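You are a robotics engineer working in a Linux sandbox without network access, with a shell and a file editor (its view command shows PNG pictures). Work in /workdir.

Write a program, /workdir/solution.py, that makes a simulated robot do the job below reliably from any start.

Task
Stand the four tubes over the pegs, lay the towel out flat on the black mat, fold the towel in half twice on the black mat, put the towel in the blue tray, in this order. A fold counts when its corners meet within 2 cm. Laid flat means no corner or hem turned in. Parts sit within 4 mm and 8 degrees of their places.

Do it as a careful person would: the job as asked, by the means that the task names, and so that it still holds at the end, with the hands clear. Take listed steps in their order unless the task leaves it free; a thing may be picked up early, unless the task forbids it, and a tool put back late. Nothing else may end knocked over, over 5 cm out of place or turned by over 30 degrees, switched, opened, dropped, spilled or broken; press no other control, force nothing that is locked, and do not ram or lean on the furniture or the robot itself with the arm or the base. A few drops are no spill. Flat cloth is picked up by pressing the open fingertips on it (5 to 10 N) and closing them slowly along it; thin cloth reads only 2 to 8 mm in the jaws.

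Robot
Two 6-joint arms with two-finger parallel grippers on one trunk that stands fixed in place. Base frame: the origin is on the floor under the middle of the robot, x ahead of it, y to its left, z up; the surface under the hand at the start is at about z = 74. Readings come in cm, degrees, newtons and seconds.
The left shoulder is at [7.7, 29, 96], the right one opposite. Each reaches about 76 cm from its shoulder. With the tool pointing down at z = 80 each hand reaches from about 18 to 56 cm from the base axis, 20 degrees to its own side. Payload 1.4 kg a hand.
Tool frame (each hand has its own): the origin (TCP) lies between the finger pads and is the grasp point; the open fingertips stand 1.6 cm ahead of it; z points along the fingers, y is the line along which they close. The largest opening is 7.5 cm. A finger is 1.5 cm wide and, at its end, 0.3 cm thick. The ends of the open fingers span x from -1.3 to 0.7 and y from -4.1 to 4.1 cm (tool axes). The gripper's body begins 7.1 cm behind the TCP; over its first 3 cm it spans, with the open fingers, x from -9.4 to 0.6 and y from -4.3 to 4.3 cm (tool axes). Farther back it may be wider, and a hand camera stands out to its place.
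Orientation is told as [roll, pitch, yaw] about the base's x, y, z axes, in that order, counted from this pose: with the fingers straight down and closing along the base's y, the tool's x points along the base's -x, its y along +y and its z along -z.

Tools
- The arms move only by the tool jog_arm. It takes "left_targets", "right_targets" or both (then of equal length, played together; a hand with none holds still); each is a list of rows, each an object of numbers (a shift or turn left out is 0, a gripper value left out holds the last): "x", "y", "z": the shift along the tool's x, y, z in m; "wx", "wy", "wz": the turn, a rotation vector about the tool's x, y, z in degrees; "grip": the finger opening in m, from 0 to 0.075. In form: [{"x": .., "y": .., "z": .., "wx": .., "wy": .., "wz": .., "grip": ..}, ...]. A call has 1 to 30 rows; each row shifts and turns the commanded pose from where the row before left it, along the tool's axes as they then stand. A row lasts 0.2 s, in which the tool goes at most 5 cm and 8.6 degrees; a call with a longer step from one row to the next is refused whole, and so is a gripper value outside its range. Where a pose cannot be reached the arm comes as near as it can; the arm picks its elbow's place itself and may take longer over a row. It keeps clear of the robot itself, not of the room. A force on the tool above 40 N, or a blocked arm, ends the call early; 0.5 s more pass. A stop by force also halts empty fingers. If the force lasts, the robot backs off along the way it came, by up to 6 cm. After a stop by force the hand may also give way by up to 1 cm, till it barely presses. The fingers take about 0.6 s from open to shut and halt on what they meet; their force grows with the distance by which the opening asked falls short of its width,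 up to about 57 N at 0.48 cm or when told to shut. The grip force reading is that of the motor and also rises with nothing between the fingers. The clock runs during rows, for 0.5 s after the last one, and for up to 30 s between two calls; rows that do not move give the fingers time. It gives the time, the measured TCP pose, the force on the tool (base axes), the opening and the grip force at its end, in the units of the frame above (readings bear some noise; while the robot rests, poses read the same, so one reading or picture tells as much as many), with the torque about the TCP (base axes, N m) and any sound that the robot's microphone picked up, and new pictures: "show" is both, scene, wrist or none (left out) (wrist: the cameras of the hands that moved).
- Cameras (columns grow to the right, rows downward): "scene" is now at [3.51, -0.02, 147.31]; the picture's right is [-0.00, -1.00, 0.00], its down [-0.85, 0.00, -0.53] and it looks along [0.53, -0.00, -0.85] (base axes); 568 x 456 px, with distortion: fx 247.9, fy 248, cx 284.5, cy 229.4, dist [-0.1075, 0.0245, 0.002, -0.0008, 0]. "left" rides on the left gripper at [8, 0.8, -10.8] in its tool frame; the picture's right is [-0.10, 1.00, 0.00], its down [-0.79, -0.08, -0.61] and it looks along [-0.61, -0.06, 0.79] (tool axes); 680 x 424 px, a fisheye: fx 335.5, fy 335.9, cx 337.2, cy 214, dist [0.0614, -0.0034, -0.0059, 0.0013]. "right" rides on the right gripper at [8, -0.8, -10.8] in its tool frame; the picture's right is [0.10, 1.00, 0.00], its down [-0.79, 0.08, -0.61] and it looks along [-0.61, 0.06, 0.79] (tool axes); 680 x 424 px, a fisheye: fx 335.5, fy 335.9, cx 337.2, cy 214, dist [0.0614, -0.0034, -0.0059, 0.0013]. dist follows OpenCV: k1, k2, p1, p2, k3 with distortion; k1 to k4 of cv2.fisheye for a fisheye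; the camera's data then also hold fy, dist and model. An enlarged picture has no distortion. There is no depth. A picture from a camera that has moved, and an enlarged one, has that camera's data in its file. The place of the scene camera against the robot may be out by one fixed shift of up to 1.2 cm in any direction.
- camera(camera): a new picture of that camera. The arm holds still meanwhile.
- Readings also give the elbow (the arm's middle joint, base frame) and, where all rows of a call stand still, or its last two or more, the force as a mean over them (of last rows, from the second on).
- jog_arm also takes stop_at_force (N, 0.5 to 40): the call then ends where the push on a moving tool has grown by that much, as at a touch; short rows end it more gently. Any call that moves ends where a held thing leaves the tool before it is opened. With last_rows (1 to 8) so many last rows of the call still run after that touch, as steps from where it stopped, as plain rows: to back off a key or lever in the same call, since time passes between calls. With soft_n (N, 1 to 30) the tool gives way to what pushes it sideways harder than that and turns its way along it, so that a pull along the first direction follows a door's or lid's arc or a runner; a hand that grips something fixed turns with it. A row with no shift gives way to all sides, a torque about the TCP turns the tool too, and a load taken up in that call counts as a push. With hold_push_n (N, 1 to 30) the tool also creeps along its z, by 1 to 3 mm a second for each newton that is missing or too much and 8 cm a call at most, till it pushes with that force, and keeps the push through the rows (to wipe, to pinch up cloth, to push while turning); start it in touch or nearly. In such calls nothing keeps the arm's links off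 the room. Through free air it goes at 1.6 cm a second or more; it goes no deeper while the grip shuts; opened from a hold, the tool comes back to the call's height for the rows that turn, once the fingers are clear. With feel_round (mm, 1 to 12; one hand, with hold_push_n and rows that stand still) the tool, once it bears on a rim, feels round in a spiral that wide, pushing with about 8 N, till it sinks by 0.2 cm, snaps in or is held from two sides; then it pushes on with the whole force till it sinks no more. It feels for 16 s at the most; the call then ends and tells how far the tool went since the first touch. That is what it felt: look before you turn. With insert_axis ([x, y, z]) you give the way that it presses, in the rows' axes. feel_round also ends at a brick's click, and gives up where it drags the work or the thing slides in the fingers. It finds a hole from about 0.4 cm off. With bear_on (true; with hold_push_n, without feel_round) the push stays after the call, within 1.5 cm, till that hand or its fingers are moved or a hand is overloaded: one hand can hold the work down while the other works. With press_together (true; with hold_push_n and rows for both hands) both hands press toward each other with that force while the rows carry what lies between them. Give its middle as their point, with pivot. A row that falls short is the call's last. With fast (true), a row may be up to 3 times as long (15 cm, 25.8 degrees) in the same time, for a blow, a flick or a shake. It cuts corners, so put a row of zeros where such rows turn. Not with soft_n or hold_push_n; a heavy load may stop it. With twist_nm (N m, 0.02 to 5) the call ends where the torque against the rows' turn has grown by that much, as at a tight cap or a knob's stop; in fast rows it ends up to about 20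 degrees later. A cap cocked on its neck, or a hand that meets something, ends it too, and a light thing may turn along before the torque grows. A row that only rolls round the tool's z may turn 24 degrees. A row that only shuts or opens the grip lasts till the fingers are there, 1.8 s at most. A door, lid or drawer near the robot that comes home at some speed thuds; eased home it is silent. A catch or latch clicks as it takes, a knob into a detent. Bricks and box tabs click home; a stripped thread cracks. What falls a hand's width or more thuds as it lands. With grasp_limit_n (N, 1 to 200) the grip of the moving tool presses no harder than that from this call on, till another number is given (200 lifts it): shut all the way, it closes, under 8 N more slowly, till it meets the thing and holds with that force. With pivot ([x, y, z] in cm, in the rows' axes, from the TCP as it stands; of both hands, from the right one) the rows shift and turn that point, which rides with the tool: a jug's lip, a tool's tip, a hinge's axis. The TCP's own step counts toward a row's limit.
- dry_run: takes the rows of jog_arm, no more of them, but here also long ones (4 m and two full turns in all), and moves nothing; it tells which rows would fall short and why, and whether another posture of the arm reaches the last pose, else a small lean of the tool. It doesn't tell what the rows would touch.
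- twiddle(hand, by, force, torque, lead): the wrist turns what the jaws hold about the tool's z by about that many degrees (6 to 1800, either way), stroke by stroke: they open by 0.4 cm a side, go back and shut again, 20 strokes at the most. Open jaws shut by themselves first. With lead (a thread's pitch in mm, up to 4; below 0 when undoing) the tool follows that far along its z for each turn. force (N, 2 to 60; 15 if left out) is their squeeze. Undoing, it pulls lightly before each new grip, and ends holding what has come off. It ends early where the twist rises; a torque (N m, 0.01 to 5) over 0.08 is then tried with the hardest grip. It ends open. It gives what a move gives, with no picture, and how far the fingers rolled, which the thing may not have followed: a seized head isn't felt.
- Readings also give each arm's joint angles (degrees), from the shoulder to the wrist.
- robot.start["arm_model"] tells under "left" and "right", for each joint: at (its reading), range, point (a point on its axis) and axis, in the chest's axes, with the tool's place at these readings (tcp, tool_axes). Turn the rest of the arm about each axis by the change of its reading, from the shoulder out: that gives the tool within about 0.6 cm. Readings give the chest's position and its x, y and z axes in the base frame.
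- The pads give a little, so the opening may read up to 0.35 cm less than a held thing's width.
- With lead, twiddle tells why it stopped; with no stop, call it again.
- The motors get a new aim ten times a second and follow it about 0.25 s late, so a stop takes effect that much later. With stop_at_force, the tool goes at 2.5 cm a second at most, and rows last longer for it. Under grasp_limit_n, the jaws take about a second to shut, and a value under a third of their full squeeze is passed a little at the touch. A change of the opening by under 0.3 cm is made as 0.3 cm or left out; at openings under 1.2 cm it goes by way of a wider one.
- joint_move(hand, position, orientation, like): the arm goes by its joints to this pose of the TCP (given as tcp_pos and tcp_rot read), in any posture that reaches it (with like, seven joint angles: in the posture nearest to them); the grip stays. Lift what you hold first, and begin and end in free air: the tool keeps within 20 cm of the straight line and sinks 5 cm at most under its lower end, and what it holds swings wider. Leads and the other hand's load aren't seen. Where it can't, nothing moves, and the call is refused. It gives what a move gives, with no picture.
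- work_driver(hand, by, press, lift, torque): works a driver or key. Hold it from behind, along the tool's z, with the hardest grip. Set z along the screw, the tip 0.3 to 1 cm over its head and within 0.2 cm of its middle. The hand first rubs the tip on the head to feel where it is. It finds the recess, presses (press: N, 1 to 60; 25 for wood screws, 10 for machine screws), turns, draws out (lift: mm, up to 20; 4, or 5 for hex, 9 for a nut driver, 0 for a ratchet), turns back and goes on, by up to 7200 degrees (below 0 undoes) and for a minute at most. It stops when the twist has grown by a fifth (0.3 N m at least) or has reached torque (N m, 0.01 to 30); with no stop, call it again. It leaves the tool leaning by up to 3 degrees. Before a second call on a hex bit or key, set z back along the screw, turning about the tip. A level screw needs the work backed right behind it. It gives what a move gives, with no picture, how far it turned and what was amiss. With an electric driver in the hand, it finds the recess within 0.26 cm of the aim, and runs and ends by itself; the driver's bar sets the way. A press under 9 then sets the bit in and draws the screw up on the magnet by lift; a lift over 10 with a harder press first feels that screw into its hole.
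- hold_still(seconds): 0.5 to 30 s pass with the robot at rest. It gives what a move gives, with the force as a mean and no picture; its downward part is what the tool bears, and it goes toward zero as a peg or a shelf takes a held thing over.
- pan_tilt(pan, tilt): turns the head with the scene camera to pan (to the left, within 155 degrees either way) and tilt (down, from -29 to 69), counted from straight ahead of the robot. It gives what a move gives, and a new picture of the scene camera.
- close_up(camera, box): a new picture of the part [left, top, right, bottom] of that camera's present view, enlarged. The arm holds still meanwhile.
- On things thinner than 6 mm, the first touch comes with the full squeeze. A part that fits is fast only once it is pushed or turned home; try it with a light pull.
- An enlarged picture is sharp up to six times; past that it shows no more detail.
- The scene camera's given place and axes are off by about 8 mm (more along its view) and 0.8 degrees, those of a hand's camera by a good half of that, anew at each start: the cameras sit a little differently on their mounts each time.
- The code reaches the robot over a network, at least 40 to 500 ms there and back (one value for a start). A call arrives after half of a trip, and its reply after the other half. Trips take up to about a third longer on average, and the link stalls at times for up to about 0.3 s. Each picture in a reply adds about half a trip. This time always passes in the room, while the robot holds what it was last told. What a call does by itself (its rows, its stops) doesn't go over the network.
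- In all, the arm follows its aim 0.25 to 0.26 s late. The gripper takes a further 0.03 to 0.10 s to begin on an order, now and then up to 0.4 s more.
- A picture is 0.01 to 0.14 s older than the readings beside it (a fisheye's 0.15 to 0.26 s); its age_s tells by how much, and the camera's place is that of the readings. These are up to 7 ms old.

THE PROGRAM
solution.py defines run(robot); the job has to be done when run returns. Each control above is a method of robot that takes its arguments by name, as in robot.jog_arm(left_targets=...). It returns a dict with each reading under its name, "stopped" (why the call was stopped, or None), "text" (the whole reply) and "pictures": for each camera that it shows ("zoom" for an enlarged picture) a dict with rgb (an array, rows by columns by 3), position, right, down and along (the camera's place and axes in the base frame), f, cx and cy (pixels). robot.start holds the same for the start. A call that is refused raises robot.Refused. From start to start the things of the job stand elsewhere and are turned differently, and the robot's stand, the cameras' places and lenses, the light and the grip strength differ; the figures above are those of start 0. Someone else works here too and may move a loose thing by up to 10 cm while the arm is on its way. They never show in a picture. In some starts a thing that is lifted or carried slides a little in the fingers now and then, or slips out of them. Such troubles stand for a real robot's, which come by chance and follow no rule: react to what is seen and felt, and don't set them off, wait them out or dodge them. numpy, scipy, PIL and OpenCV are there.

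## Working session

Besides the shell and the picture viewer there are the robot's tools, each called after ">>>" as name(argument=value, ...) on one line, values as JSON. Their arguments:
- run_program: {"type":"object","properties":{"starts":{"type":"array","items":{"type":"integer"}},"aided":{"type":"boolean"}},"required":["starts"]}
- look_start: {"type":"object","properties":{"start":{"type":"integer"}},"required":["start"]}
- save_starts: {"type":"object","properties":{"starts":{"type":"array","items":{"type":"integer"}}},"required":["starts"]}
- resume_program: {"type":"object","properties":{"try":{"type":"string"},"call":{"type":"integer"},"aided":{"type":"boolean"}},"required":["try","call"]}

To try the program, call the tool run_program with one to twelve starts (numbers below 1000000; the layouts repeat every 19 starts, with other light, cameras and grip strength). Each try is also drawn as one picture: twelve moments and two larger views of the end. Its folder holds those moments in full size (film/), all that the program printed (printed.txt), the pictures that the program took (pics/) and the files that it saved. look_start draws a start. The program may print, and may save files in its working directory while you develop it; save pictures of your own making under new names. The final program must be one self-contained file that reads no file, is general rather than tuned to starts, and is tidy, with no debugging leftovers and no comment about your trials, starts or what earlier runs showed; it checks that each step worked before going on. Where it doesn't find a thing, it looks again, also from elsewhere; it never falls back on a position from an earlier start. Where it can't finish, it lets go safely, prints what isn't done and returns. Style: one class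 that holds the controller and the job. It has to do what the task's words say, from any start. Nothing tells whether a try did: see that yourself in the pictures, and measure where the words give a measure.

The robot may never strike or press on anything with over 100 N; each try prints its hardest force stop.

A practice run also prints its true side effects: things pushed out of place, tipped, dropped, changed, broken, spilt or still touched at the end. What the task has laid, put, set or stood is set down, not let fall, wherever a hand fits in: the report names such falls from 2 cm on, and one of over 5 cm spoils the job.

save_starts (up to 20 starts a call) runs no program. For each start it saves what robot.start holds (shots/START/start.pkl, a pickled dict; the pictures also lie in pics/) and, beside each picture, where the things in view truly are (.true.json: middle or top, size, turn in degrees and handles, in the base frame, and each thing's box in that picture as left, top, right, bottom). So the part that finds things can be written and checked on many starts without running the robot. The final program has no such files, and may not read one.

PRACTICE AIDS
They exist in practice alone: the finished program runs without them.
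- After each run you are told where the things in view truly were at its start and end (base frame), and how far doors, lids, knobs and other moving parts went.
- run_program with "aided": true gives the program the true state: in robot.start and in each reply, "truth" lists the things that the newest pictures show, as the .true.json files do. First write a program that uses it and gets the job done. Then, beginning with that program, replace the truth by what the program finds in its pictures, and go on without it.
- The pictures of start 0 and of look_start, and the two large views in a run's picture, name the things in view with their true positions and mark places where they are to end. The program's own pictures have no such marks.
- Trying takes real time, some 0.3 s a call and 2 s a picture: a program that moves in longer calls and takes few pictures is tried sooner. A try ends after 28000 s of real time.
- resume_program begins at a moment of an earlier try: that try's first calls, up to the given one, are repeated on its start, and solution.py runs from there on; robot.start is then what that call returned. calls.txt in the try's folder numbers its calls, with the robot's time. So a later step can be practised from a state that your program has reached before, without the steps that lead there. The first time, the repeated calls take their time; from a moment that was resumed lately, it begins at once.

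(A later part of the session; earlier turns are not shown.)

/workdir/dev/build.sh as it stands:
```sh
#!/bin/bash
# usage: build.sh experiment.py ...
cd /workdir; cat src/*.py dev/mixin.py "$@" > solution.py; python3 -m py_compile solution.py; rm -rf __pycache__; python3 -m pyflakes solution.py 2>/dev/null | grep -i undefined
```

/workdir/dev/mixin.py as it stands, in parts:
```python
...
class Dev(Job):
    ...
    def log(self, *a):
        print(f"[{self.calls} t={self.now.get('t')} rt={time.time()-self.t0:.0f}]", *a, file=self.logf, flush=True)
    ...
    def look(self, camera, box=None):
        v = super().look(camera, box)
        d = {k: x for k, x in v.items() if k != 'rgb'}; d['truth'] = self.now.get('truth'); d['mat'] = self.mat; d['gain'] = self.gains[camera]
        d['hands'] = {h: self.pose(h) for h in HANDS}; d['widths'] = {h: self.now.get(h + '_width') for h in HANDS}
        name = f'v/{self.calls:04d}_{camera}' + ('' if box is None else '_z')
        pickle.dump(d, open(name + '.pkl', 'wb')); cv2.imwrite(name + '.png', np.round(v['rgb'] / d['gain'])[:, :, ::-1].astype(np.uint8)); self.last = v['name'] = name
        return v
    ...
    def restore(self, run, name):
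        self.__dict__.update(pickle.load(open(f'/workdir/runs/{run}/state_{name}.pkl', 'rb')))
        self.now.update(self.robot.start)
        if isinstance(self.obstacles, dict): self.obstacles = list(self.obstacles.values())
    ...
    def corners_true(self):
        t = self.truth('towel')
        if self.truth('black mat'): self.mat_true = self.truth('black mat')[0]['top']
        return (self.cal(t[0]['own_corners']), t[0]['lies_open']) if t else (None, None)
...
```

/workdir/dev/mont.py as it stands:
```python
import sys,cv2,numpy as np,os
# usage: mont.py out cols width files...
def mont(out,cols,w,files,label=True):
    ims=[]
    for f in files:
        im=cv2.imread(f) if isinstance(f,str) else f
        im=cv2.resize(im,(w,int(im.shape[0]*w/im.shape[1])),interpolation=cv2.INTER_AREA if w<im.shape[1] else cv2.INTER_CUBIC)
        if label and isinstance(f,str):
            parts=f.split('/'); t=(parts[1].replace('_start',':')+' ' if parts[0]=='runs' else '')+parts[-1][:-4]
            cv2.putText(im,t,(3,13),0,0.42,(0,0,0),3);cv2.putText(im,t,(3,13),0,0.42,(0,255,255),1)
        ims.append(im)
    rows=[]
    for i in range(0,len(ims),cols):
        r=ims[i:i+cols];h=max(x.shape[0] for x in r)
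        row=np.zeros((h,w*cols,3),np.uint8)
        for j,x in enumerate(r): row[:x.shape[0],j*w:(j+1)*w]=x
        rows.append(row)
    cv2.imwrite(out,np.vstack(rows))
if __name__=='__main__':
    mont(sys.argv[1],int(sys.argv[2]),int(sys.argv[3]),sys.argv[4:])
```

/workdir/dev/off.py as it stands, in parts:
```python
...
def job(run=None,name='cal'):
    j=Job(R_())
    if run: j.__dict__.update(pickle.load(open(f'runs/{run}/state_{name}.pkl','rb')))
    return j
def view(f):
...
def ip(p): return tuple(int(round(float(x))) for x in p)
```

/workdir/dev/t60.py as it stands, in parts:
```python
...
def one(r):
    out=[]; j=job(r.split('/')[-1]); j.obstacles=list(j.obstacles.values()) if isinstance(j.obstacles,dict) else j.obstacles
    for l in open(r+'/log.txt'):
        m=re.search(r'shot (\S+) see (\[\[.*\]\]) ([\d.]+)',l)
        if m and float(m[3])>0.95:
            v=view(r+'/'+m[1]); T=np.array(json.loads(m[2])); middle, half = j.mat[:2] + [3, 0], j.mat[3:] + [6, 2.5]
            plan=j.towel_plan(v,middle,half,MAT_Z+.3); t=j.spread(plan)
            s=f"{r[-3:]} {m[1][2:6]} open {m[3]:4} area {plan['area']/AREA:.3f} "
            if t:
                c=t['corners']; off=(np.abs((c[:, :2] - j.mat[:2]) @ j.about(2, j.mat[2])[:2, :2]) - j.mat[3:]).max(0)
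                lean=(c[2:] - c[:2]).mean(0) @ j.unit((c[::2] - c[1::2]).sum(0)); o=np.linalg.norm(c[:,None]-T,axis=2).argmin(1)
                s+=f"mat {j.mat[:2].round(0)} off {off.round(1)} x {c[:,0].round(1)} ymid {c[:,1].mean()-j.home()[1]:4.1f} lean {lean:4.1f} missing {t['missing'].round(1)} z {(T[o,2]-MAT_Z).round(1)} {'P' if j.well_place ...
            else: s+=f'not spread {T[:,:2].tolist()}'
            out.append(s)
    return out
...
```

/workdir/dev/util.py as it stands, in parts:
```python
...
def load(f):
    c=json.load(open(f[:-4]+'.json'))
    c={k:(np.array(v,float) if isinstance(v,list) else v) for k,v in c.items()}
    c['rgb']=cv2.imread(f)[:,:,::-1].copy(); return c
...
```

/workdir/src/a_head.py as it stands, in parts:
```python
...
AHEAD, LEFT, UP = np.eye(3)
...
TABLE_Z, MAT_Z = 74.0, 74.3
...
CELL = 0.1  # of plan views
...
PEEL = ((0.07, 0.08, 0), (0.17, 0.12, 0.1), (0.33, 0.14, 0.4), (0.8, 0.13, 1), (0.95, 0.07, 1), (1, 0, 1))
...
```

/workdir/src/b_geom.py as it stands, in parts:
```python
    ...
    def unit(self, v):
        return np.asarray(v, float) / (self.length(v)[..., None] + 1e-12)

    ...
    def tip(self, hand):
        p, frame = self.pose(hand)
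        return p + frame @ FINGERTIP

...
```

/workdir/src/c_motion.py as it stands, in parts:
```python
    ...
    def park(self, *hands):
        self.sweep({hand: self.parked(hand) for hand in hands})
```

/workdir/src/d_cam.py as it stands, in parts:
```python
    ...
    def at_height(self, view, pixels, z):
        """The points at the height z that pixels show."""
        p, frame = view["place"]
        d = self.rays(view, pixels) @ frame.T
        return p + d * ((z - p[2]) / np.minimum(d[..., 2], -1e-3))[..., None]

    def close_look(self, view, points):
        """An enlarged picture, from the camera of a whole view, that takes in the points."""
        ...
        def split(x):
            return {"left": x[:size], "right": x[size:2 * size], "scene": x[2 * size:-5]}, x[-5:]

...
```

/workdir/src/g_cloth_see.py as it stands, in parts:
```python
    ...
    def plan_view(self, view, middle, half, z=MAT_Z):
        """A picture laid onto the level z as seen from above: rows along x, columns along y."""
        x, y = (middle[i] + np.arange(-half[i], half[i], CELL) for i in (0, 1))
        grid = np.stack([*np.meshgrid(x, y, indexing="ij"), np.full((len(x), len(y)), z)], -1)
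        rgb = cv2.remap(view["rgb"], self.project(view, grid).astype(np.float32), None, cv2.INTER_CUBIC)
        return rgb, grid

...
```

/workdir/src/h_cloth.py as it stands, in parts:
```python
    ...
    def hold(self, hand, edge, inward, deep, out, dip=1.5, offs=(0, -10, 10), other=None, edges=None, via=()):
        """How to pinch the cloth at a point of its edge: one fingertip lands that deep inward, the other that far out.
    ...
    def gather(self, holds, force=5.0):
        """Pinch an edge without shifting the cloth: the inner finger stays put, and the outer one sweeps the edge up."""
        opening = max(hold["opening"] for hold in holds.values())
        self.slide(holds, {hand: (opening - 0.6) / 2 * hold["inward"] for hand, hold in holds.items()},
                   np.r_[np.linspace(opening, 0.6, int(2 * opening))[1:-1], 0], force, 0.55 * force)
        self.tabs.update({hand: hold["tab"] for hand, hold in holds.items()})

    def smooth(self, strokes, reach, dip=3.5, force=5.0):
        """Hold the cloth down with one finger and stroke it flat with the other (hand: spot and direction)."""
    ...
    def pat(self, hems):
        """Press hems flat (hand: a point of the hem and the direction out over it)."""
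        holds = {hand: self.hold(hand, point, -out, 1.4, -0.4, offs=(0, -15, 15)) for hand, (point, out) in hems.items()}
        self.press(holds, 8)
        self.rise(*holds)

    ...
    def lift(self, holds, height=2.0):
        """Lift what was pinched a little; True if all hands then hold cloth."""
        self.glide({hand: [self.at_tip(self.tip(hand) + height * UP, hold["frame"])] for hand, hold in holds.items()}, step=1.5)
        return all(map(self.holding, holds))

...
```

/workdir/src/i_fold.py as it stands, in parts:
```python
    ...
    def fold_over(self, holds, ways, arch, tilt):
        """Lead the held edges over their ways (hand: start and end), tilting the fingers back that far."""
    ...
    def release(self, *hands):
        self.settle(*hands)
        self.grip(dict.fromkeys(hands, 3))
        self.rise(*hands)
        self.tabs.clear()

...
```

```bash
cd /workdir && cat dev/packs.py && cd dev && python3 packs.py '132_*' fold2 6 330
```

```text
exec(open('/workdir/dev/off.py').read())
from recs import recs
# packs.py pattern tag cols width [names]
tag=sys.argv[2]; ims=[]
for n,d in recs(sys.argv[1]):
    if tag not in d or (len(sys.argv)>5 and n not in sys.argv[5].split(',')): continue
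    x=d[tag]; v=view(x['run']+'/'+x['pic']); j=job(); j.mat=v['mat']; F=d['flat']['F']; 
    mid,half=((F[0]+F[1])/2+[6,0,0],(10,20)) if tag.startswith('fold1') else (F[1]+[6,7.5,0],(10,12.5))
    if tag.startswith('tray'): mid,half=x['p'],(11,13)
    CELL=0.05; rgb,grid=j.plan_view(v,mid,half,MAT_Z+0.6); im=np.clip(rgb[::-1,::-1,::-1]*(215/np.percentile(rgb,97)),0,255).astype(np.uint8).copy(); H,W=im.shape[:2]
    P=lambda p: ip((W-1-(p[1]-grid[0,0,1])/CELL,H-1-(p[0]-grid[0,0,0])/CELL))
    for i,p in enumerate([] if x['L'] is None else x['L']):
        q=j.at_height(v,j.project(v,p),MAT_Z+0.6); cv2.circle(im,P(q),4,(255,0,0),1); cv2.putText(im,str(i+1),tuple(np.add(P(q),(4,-4)).tolist()),0,0.7,(255,60,0),2)
    cv2.putText(im,n,(3,22),0,0.8,(0,255,255),2); ims.append(im)
mont('pics/m.png',int(sys.argv[3]),int(sys.argv[4]),ims)
```

View /workdir/pics/m.png

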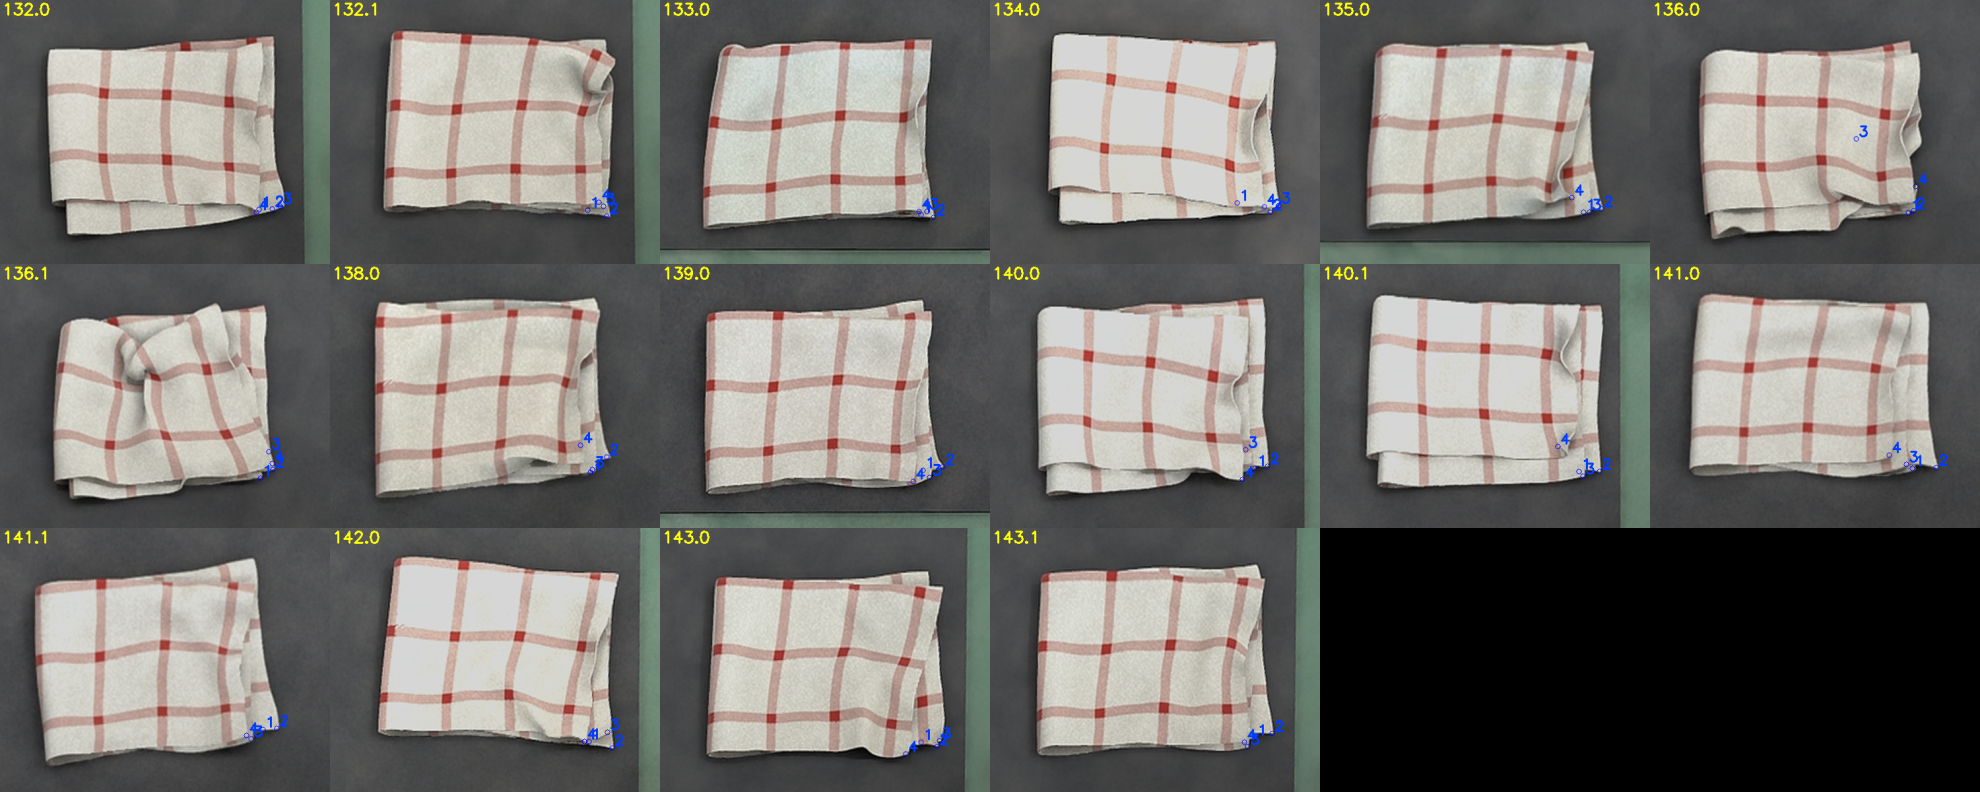

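```bash
cd /workdir && cat src/c_motion.py && sed -n 1,174p src/b_geom.py | grep -nE "def |\"\"\"" | head -70; grep -n "def " src/d_cam.py
```

```text
    # -------------------------------------------------------------------- motion

    def call(self, tool, **arguments):
        reply = getattr(self.robot, tool)(**arguments)
        self.now.update(reply)
        return reply

    def take_over(self, hand, q):
        """Start afresh from joint angles, reached by the robot's own joint move, which tells it what to aim at."""
        p, frame = self.chain(hand, q)[0]
        angles = Rotation.from_matrix(frame @ FINGERS_DOWN).as_euler("xyz", degrees=True)
        try:
            there = not self.call("joint_move", hand=hand, position=p.tolist(), orientation=angles.tolist(),
                                  like=list(self.now[hand + "_joint angles"]))["stopped"]
        except self.robot.Refused:
            there = False
        self.sent[hand] = self.goal[hand] = q if there else self.joints(hand)
        self.lead[hand] = np.zeros(6)

    def send(self, aims, grips=None, fast=False, again=True):
        """Play joint aims (hand: list) and openings (hand: one number, or one for each of the first aims)."""
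        path, firsts = [dict(self.sent)], []
        for aim in zip(*aims.values()):
            for parts in itertools.count(1):
                steps = {hand: np.linspace(path[-1][hand], q, parts + 1) for hand, q in zip(aims, aim)}
                if all(np.all(self.length(self.rows(hand, steps[hand]).reshape(-1, 2, 3)) < ROW_LIMITS * (3 if fast else 1))
                       for hand in aims):
                    break
            firsts.append(len(path) - 1)
            path += [{hand: steps[hand][i + 1] for hand in aims} for i in range(parts)]
        rows = {hand: [dict(zip(ROW_NAMES, row)) for row in self.rows(hand, np.array([q[hand] for q in path])).tolist()]
                for hand in aims}
        for hand, openings in (grips or {}).items():
            for first, opening in zip(firsts, np.atleast_1d(openings)):
                rows[hand][first]["grip"] = float(opening) / 100
        for first in range(0, len(path) - 1, 30):
            reply = self.call("jog_arm", fast=fast, **{hand + "_targets": rows[hand][first:first + 30] for hand in aims})
            self.sent.update(path[:first + 31][-1])
            if reply["stopped"] or "hand out of reach" in reply["text"]:
                goals, rest = dict(self.goal), path[min(first + 30, len(path) - 1):]
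                for hand in aims:
                    self.take_over(hand, self.joints(hand))
                if reply["stopped"] or not again:
                    raise Blocked(reply["stopped"] or "a pose was out of reach")
                self.goal = goals
                self.send({hand: [q[hand] for q in rest] for hand in aims}, again=False)
                return

    def rows(self, hand, path):
        """The rows of jog_arm that lead along a path of joint angles."""
        p, frames = self.chain(hand, path)[0]
        shifts = np.einsum("nij,ni->nj", frames[:-1], np.diff(p, axis=0)) / 100
        return np.c_[shifts, self.turn_between(frames[:-1], frames[1:])]

    def follow(self, paths, grips=None, fast=False, forces=None):
        """Follow paths of joint angles, each joint's aim leading it by its friction and its lag.

        forces (hand: vector, in N) are what the fingertips are to exert meanwhile.
        """
        aims = {hand: [] for hand in paths}
        for hand, path in paths.items():
            for q in np.clip([*path, path[-1]], JOINT_LOW + 1, JOINT_HIGH - 1):
                change, self.goal[hand] = q - self.goal[hand], q
                self.lead[hand] = np.clip(self.lead[hand] + 6 * change, -FRICTION, FRICTION)
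                (p, frame), points, spins = self.chain(hand, q)
                torque = np.cross(spins, p + frame @ FINGERTIP - points) @ (forces[hand] if forces else 0 * UP) / 100
                ahead = self.lead[hand] + np.clip(LAG * change, -6, 6) + np.degrees(torque / STIFFNESS)
                aims[hand].append(np.clip(q + ahead - SAG, JOINT_LOW, JOINT_HIGH))
        self.send(aims, grips, fast)

    def line(self, a, b, count):
        turn = self.turn_between(a[1], b[1])
        return [(a[0] + (b[0] - a[0]) * s, a[1] @ self.turn(turn * s))
                for s in np.arange(1, count + 1) / count]

    def glide(self, ways, step=3.5, grips=None):
        """Move hands together in straight lines through their lists of poses."""
        at = {hand: self.aim(hand) for hand in ways}
        paths = {hand: [] for hand in ways}
        for poses in zip(*ways.values()):
            to = dict(zip(ways, poses))
            count = 1 + int(max(max(self.length(to[hand][0] - at[hand][0]) / step,
                                    self.angle_between(at[hand][1], to[hand][1]) / max(7.5, 1.7 * step)) for hand in ways))
            for hand in ways:
                paths[hand] += [self.joints_for(hand, pose) for pose in self.line(at[hand], to[hand], count)]
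            at = to
        self.follow(paths, grips, fast=step > 5)

    def move(self, hand, *poses, step=3.5, grip=None):
        self.glide({hand: poses}, step, None if grip is None else {hand: grip})

    def sweep(self, poses, grip=None):
        """Move hands (hand: pose) through free air, evenly in their joints, in an arch if need be."""
        ends = {hand: np.array([self.goal[hand], self.joints_for(hand, pose)]) for hand, pose in poses.items()}
        count = max(int(np.ptp(ends[hand], axis=0).max() / 15) + 2 for hand in ends)
        arch = np.sin(np.linspace(0, np.pi, count + 1))[:, None] * UP
        paths = {}
        for hand in ends:
            p, frame = self.true_pose(hand, np.linspace(*ends[hand], count + 1))
            p[:, 2] = np.maximum(p[:, 2], np.linspace(p[0, 2], p[-1, 2], count + 1))
            ways = (p + np.arange(0, 13, 3)[:, None, None] * arch, frame)
            room = np.minimum(self.room(hand, (ways[0], np.broadcast_to(frame, (5, *frame.shape)))), ROOM)
            paths[hand] = self.joints_for(hand, (ways[0][np.argmax(room.sum(1).round(1))], frame))[1:]
        self.follow(paths, None if grip is None else dict.fromkeys(paths, grip))

    def settle(self, *hands, within=0.2, tries=4):
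        """Nudge the joints that friction has left short, till the hands are where they were sent."""
        for _ in range(tries):
            aims = {}
            for hand in hands:
                (p, frame), (goal, goal_frame) = self.pose(hand), self.aim(hand)
                if max(np.linalg.norm(p - goal), np.linalg.norm(self.turn_between(frame, goal_frame)) / 6) < within:
                    continue
                short, lead = self.goal[hand] - self.joints(hand), self.lead[hand]
                pushing = short * lead > 0
                nudged = np.where(pushing, np.sign(short) * np.maximum(np.abs(lead + short), 0.8 * FRICTION),
                                  0.8 * FRICTION * np.sign(short))
                self.lead[hand] = np.clip(np.where(np.abs(short) > within / 2, nudged, lead),
                                          -2.5 * FRICTION, 2.5 * FRICTION)
                aims[hand] = [np.clip(self.goal[hand] + self.lead[hand] - SAG, JOINT_LOW, JOINT_HIGH)]
            if not aims:
                return
            self.send(aims)

    def grip(self, openings):
        """Open or shut fingers (hand: opening) while the hands stand."""
        self.send({hand: [self.sent[hand]] for hand in openings}, openings)

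    def squeeze(self, hands, force):
        """Limit how hard, and so how fast, the fingers shut."""
        for hand in hands:
            self.call("jog_arm", grasp_limit_n=force, **{hand + "_targets": [{"x": 0}]})

    def parked(self, hand):
        return ARM_BASE[hand] + [13.5, -1 if hand == "left" else -5, 0], self.axes(-15 if hand == "left" else -5)

    def park(self, *hands):
        self.sweep({hand: self.parked(hand) for hand in hands})

4:    def turn(vector):
5:        """Rotation matrix of a rotation vector."""
9:    def turn_between(a, b):
10:        """Rotation vector, in the axes a, that leads from the axes a to the axes b."""
14:    def angle_between(a, b):
18:    def about(axis, angle):
19:        """Rotation matrices for angles about the x, y or z axis (0, 1 or 2)."""
27:    def length(v):
30:    def unit(self, v):
34:    def heading(v):
37:    def level(self, heading):
38:        """Level unit vector with this heading."""
42:    def every(*ranges):
43:        """All combinations of the values, as one flat array for each range."""
46:    def axes(self, heading=0.0, lean=0.0, side=0.0):
47:        """Tool axes: the fingers lean from straight down toward the heading, then to its left."""
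50:    def chain(self, hand, q):
51:        """Nominal pose at the joint angles q, and each joint's point and axis."""
61:    def solve(self, hand, pose):
62:        """Nominal joint angles for a pose; out of reach the elbow comes out under its limit."""
82:    def joint_errors(q, error):
83:        """True less read joint angles: fixed offsets, and the bending under the arm's weight."""
87:    def true_pose(self, hand, q, error=None):
88:        """Where the hand really is when its joints read q."""
94:    def joints_for(self, hand, pose):
95:        """The joint readings at which the hand really has this pose."""
101:    def joints(self, hand):
105:    def pose(self, hand):
108:    def aim(self, hand):
109:        """The pose that the hand was last sent to."""
113:    def at_tip(tip, frame):
114:        """The pose that puts the fingertips at a point."""
117:    def tip(self, hand):
121:    def bearing(self, hand, point):
127:    def carried(pose, points):
128:        """Where points that are given in the tool's axes lie at a pose."""
131:    def balls(self, hand, q):
132:        """The middles of the balls (BALL_SIZES) that hold the hand, the forearm and the upper arm."""
138:    def gap(self, balls, others, sizes=BALL_SIZES, other_sizes=BALL_SIZES):
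142:    def room(self, hand, pose, other=None):
143:        """How far, in cm, the arm at poses stays from its limits, the robot, the wall and what is on the table.
146:        """
163:    def best(self, hand, tips, frames, cost, other=None):
164:        """The number of the cheapest of the axes with room at all its fingertip points, and that room."""
169:    def easy(self, hand, tip, frame, before, other=None):
170:        """The fingertips at a point, with axes that have room and are near to the given ones and to those before."""
3:    def look(self, camera, box=None):
18:    def own_grey(self, view):
27:    def camera_place(self, view, error):
37:    def project(view, points):
56:    def rays(self, view, pixels):
64:    def at_height(self, view, pixels, z):
70:    def close_look(self, view, points):
80:    def tints(rgb, blur=1.0):
85:    def table_and_grey(self, rgb):
92:    def table_top(self, view):
102:    def mat_corners(self, mat=None, grow=0.0):
107:    def find_mat(self, view):
119:    def largest(mask):
123:    def mat_edges(self, view):
160:    def sight_mat(self, view):
165:    def adjust(self):
170:        def split(x):
173:        def misses(x):
191:    def calibrate(self):
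```

```bash
cd /workdir && cat > dev/f2.py <<'E'
import json,glob
def layers(j):
    C=j.corners_true()[0]
    return None if C is None else C[j.order][[1,3,2,0]]
fm=lambda v:'('+','.join(f'{x:4.1f}' for x in v)+')'
def stage(j,tag,at=None,wrist=False):
    at=j.tip('left') if at is None else at
    j.close_look(j.overview,at*[1,1,0]+[0,0,75]+np.array([[9,11,0],[-9,-11,0],[9,-11,0],[-9,11,0]])); L=layers(j); j.pics.append((tag,j.last))
    if L is not None: j.log('ST',f'{tag:8}','L1',fm(L[0]-j.towel['corners'][1]),*[fm(L[i]-L[0]) for i in (1,2,3)],'3-4',fm(L[2]-L[3]),'tip-4',fm(j.tip('left')-L[3]),'w',j.now['left_width'],'pair %.1f'%np.linalg.norm(L[:,None]-L,axis=2).max())
    if wrist: j.look('left'); j.pics.append((tag,j.last))
    json.dump(j.pics,open('stages.json','w'))
def begin(j,name='fold10'):
    j.restore(f'{SRC}_start{j.no}',name); j.pics=[]; j.look('scene'); j.corners_true()
E
cat > dev/e46.py <<'E'
SRC=132
def main(j):
    begin(j); self=j; left,right=j.towel['corners'][:2]; P=dict(a=6.4,deep=3.5,extra=3.5,tilt2=0); j.log('P',P)
    along = self.unit(right - left); stage(j,'before',left+[5,0,0])
    holds = {"left": self.hold("left", left + P["a"] * np.cross(UP, along), along, P['deep'], 0.8, 3, offs=[0])}
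    self.gather(holds); stage(j,'gather',wrist=True)
    start = np.r_[self.tip("left")[:2], MAT_Z]
    self.lift(holds, 0.8); stage(j,'lift')
    end = right + (start - left) - ((start - left) @ along + P["extra"]) * along - 0.15 * AHEAD
    for k in range(3):
        self.fold_over(holds, {"left": (start, end)}, PEEL[2*k:2*k+2], P["tilt2"]); stage(j,f'peel{k}',wrist=k==2)
    self.release("left"); stage(j,'release',wrist=True)
    self.smooth({"left": (end - 4.3 * along + 0.4 * UP, along)}, 7.4, 5, 7); stage(j,'smooth',wrist=True)
    self.pat({"left": (end + P["extra"] * along, along)})
    self.pat({"left": (right + 1.0 * np.cross(UP, along), along)})
    self.park("left"); stage(j,'end',right+[5,6,0])
E
cat > dev/st.py <<'E'
import sys,glob,json,cv2,os
sys.path.insert(0,'/workdir/dev'); os.chdir('/workdir')
from mont import mont
ims=[]
for r in sorted(glob.glob('runs/'+sys.argv[1])):
    print(r); print(''.join(l.split('] ',1)[1] for l in open(r+'/log.txt') if any(k in l for k in (' ST ',' P ','CRASH','Error'))))
    for tag,f in json.load(open(r+'/stages.json')):
        if len(sys.argv)>4 and tag not in sys.argv[4].split(','): continue
        im=cv2.imread(f'{r}/{f}.png'); im=cv2.resize(im,(560,int(560*im.shape[0]/im.shape[1]))); cv2.putText(im,r[5:8]+' '+tag,(5,25),0,0.9,(0,255,255),2); ims.append(cv2.copyMakeBorder(im,0,max(0,450-im.shape[0]),0,0,0)[:450])
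if len(sys.argv)>2: mont('pics/m.png',int(sys.argv[2]),int(sys.argv[3]),ims)
E
dev/build.sh dev/f2.py dev/e46.py; grep SAVED runs/132_start{135,141,142}/log.txt
```

```text
runs/132_start135/log.txt:[58 t=82.6 rt=117] SAVED cal
runs/132_start135/log.txt:[208 t=381.4 rt=991] SAVED flat0
runs/132_start135/log.txt:[249 t=447.2 rt=1129] SAVED fold10
runs/132_start135/log.txt:[854 t=1729.4 rt=3184] SAVED flat1
runs/132_start141/log.txt:[58 t=86.5 rt=131] SAVED cal
runs/132_start141/log.txt:[201 t=381.0 rt=953] SAVED flat0
runs/132_start141/log.txt:[242 t=445.2 rt=1110] SAVED fold10
runs/132_start141/log.txt:[441 t=855.3 rt=1950] SAVED flat1
runs/132_start141/log.txt:[498 t=945.0 rt=2065] SAVED fold11
runs/132_start141/log.txt:[575 t=1076.3 rt=2240] SAVED fold21
runs/132_start141/log.txt:[599 t=1115.6 rt=2296] SAVED tray1
runs/132_start142/log.txt:[58 t=87.1 rt=126] SAVED cal
runs/132_start142/log.txt:[303 t=599.0 rt=1475] SAVED flat0
runs/132_start142/log.txt:[348 t=668.5 rt=1635] SAVED fold10
runs/132_start142/log.txt:[410 t=770.8 rt=1813] SAVED fold20
runs/132_start142/log.txt:[436 t=813.2 rt=1884] SAVED tray0
```

>>> resume_program(try="132_start141", call=242, aided=true)

```text
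start 141: the program ran to its end; ended at 526 s after 63 calls; force stops 0; side effects: none; picture: runs/133_start141/film.png
truly, at the start (base frame, cm): peg drainer middle [56.8, -33.1, 76.5], turned -3.0 degrees; rinsed tube middle [21.6, -37.2, 77.3], turned 68.0 degrees; rinsed tube middle [35.2, -32.7, 77.3], turned -135.0 degrees; rinsed tube middle [22.6, -29.1, 77.3], turned -106.0 degrees; rinsed tube middle [28.1, -28.7, 77.3], turned -147.0 degrees; towel middle [57.5, 33.2, 75.9], its own corners [[52.4, 38.0, 77.2], [53.5, 23.8, 74.5], [66.7, 25.6, 74.5], [63.7, 42.4, 74.8]], 30% lying open; black mat top [38.0, -1.5, 74.3], turned -90.0 degrees; tray top [28.6, 34.4, 74.4], turned -86.0 degrees; blue tray middle [28.6, 34.4, 75.1], turned -86.0 degrees
truly, at the end (base frame, cm): peg drainer middle [56.8, -33.1, 76.5], turned -3.0 degrees; rinsed tube middle [21.6, -37.2, 77.3], turned 68.0 degrees; rinsed tube middle [35.2, -32.7, 77.3], turned -135.0 degrees; rinsed tube middle [22.6, -29.1, 77.3], turned -106.0 degrees; rinsed tube middle [28.1, -28.7, 77.3], turned -147.0 degrees; towel middle [34.0, -8.9, 74.9], its own corners [[27.7, -17.6, 74.8], [28.3, -17.0, 75.5], [27.6, -15.3, 75.7], [27.7, -16.2, 74.9]], 26% lying open; black mat top [38.0, -1.5, 74.3], turned -90.0 degrees; tray top [28.6, 34.4, 74.4], turned -86.0 degrees; blue tray middle [28.6, 34.4, 75.1], turned -86.0 degrees; low tub middle [58.0, 33.1, 76.0], turned -81.0 degrees
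```

```bash
cd /workdir && python3 dev/st.py '133_*' 4 500
```

```text
runs/133_start141
P {'a': 6.4, 'deep': 3.5, 'extra': 3.5, 'tilt2': 0}
ST before   L1 ( 0.2, 0.4, 0.7) (-0.0,-1.3,-0.4) ( 0.9,32.0,-0.4) ( 1.5,33.0,-0.6) 3-4 (-0.6,-1.0, 0.2) tip-4 (-10.4,12.3,20.2) w 1.0 pair 34.3
ST gather   L1 ( 0.2, 0.4, 0.7) (-0.0,-1.2,-0.3) ( 2.1,31.5, 2.7) ( 2.2,32.4,-0.6) 3-4 (-0.1,-0.9, 3.3) tip-4 ( 5.5,-2.4,-0.0) w 0.27 pair 33.7
ST lift     L1 ( 0.2, 0.4, 0.6) (-0.1,-1.1,-0.1) ( 2.1,31.1, 3.7) ( 2.3,32.5, 0.0) 3-4 (-0.2,-1.4, 3.7) tip-4 ( 5.5,-2.5, 0.4) w 0.27 pair 33.7
ST peel0    L1 ( 0.1, 0.3, 0.6) (-0.0,-1.0,-0.1) ( 3.1,28.8, 4.8) ( 3.2,29.2, 3.3) 3-4 (-0.1,-0.4, 1.5) tip-4 ( 4.3,-3.7,-0.6) w 0.27 pair 30.5
ST peel1    L1 ( 0.1, 0.3, 0.5) (-0.0,-1.0,-0.1) ( 2.0,11.5, 5.7) ( 2.1,12.0, 3.5) 3-4 (-0.1,-0.5, 2.2) tip-4 ( 4.3,-3.6,-0.2) w 0.27 pair 13.9
ST peel2    L1 ( 0.2, 0.3, 0.7) (-0.0,-1.3,-0.3) ( 1.1, 4.1, 4.0) ( 1.2, 5.3, 0.1) 3-4 (-0.1,-1.2, 3.9) tip-4 ( 5.1,-2.3, 0.7) w 0.27 pair 7.0
ST release  L1 ( 0.2, 0.3, 0.6) (-0.0,-1.4,-0.2) ( 0.5,-1.0, 0.9) ( 0.8, 0.3, 1.7) 3-4 (-0.3,-1.3,-0.8) tip-4 ( 5.4, 2.8, 3.9) w 2.97 pair 2.7
ST smooth   L1 ( 0.2, 0.3, 0.6) (-0.1,-1.4,-0.2) ( 0.7,-0.8, 0.9) ( 0.7, 0.4, 1.3) 3-4 (-0.0,-1.2,-0.4) tip-4 ( 5.0, 4.2, 3.6) w 7.44 pair 2.5
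ST end      L1 ( 0.2, 0.3, 0.6) (-0.0,-1.4,-0.1) ( 0.6,-0.8, 0.6) (-0.1, 0.9, 0.8) 3-4 ( 0.7,-1.7,-0.2) tip-4 (-8.5,44.3,18.9) w 0.94 pair 2.5
```

View /workdir/pics/m.png

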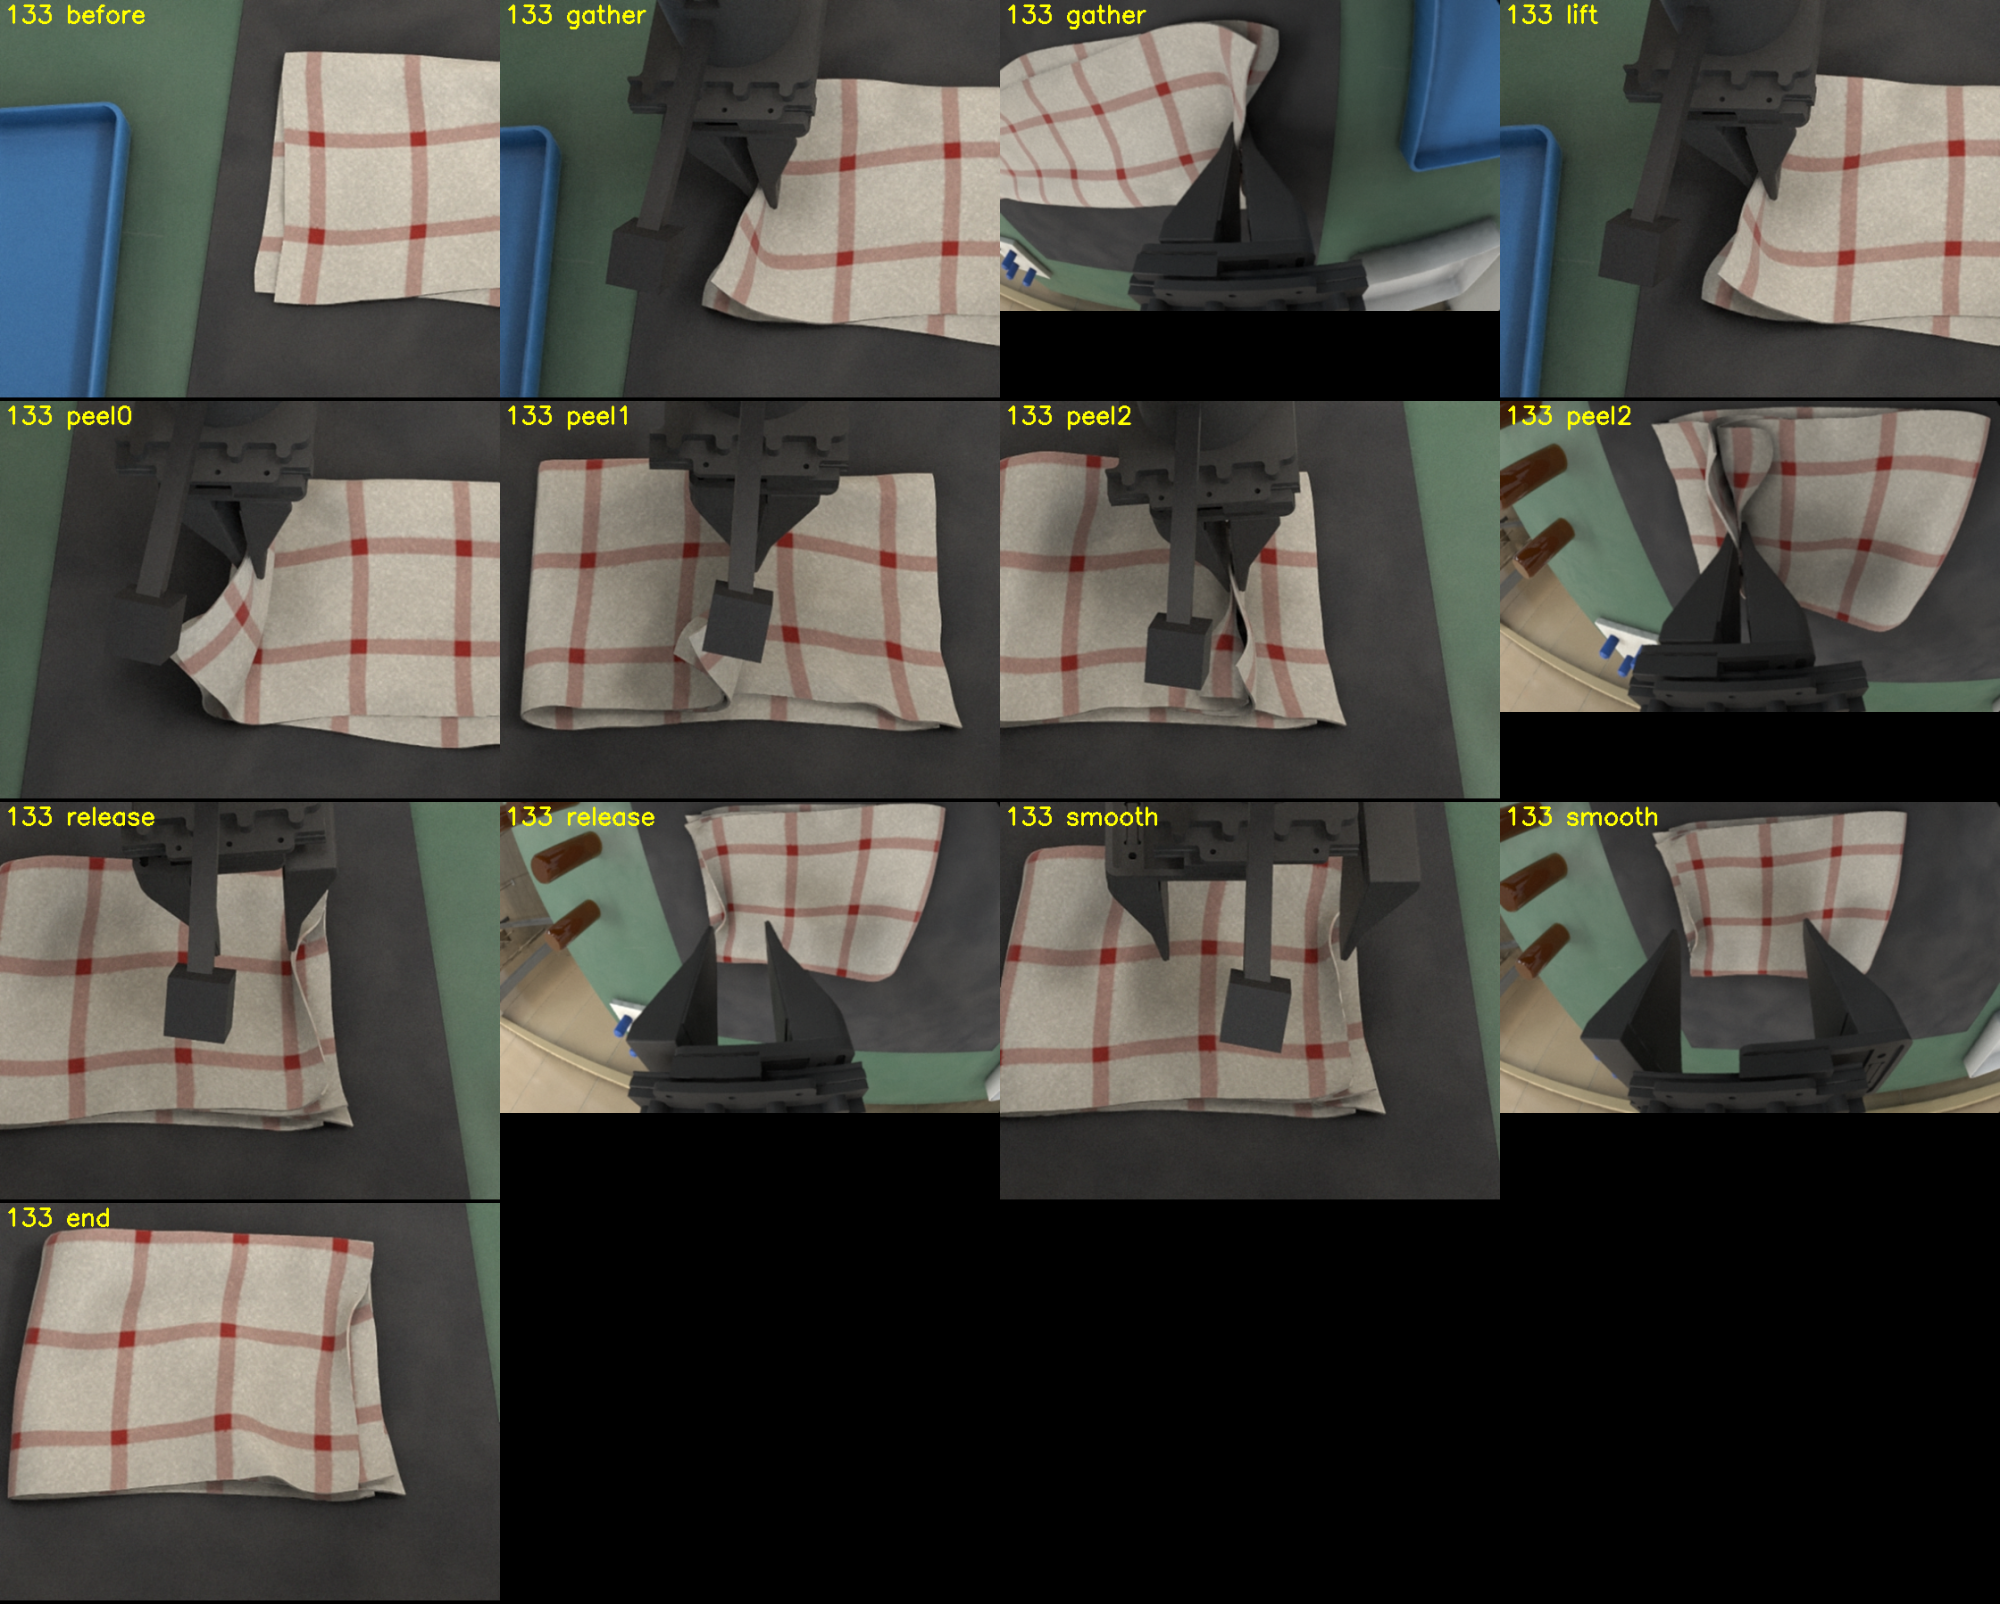

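```bash
cd /workdir && cat > dev/t61.py <<'E'
exec(open('/workdir/dev/off.py').read())
r='runs/'+sys.argv[1]; ims=[]
for tag,f in json.load(open(r+'/stages.json')):
    if 'scene' not in f or tag not in sys.argv[2].split(','): continue
    v=view(r+'/'+f); j=job(); CELL=0.025; mid=j.at_height(v,np.array(v['rgb'].shape[1::-1])/2,75)[:2].round()
    rgb,grid=j.plan_view(v,mid,(10,12),MAT_Z+0.6); im=np.clip(rgb[::-1,::-1,::-1]*(215/np.percentile(rgb,97)),0,255).astype(np.uint8).copy(); H,W=im.shape[:2]
    P=lambda p: ip((W-1-(p[1]-grid[0,0,1])/CELL,H-1-(p[0]-grid[0,0,0])/CELL))
    for x in np.arange(-10,11)+mid[0]:
        for y in np.arange(-12,13)+mid[1]:
            cv2.circle(im,P((x,y)),2 if y%5 else 3,(0,200,0),-1)
            if y%5==0 and x==mid[0]-9: cv2.putText(im,str(int(y)),P((x,y)),0,0.7,(0,255,255),2)
    ims.append(im)
mont('pics/m.png',2,960,ims)
E
python3 dev/t61.py 133_start141 end,before,peel1,smooth
```

```text
(no output)
```

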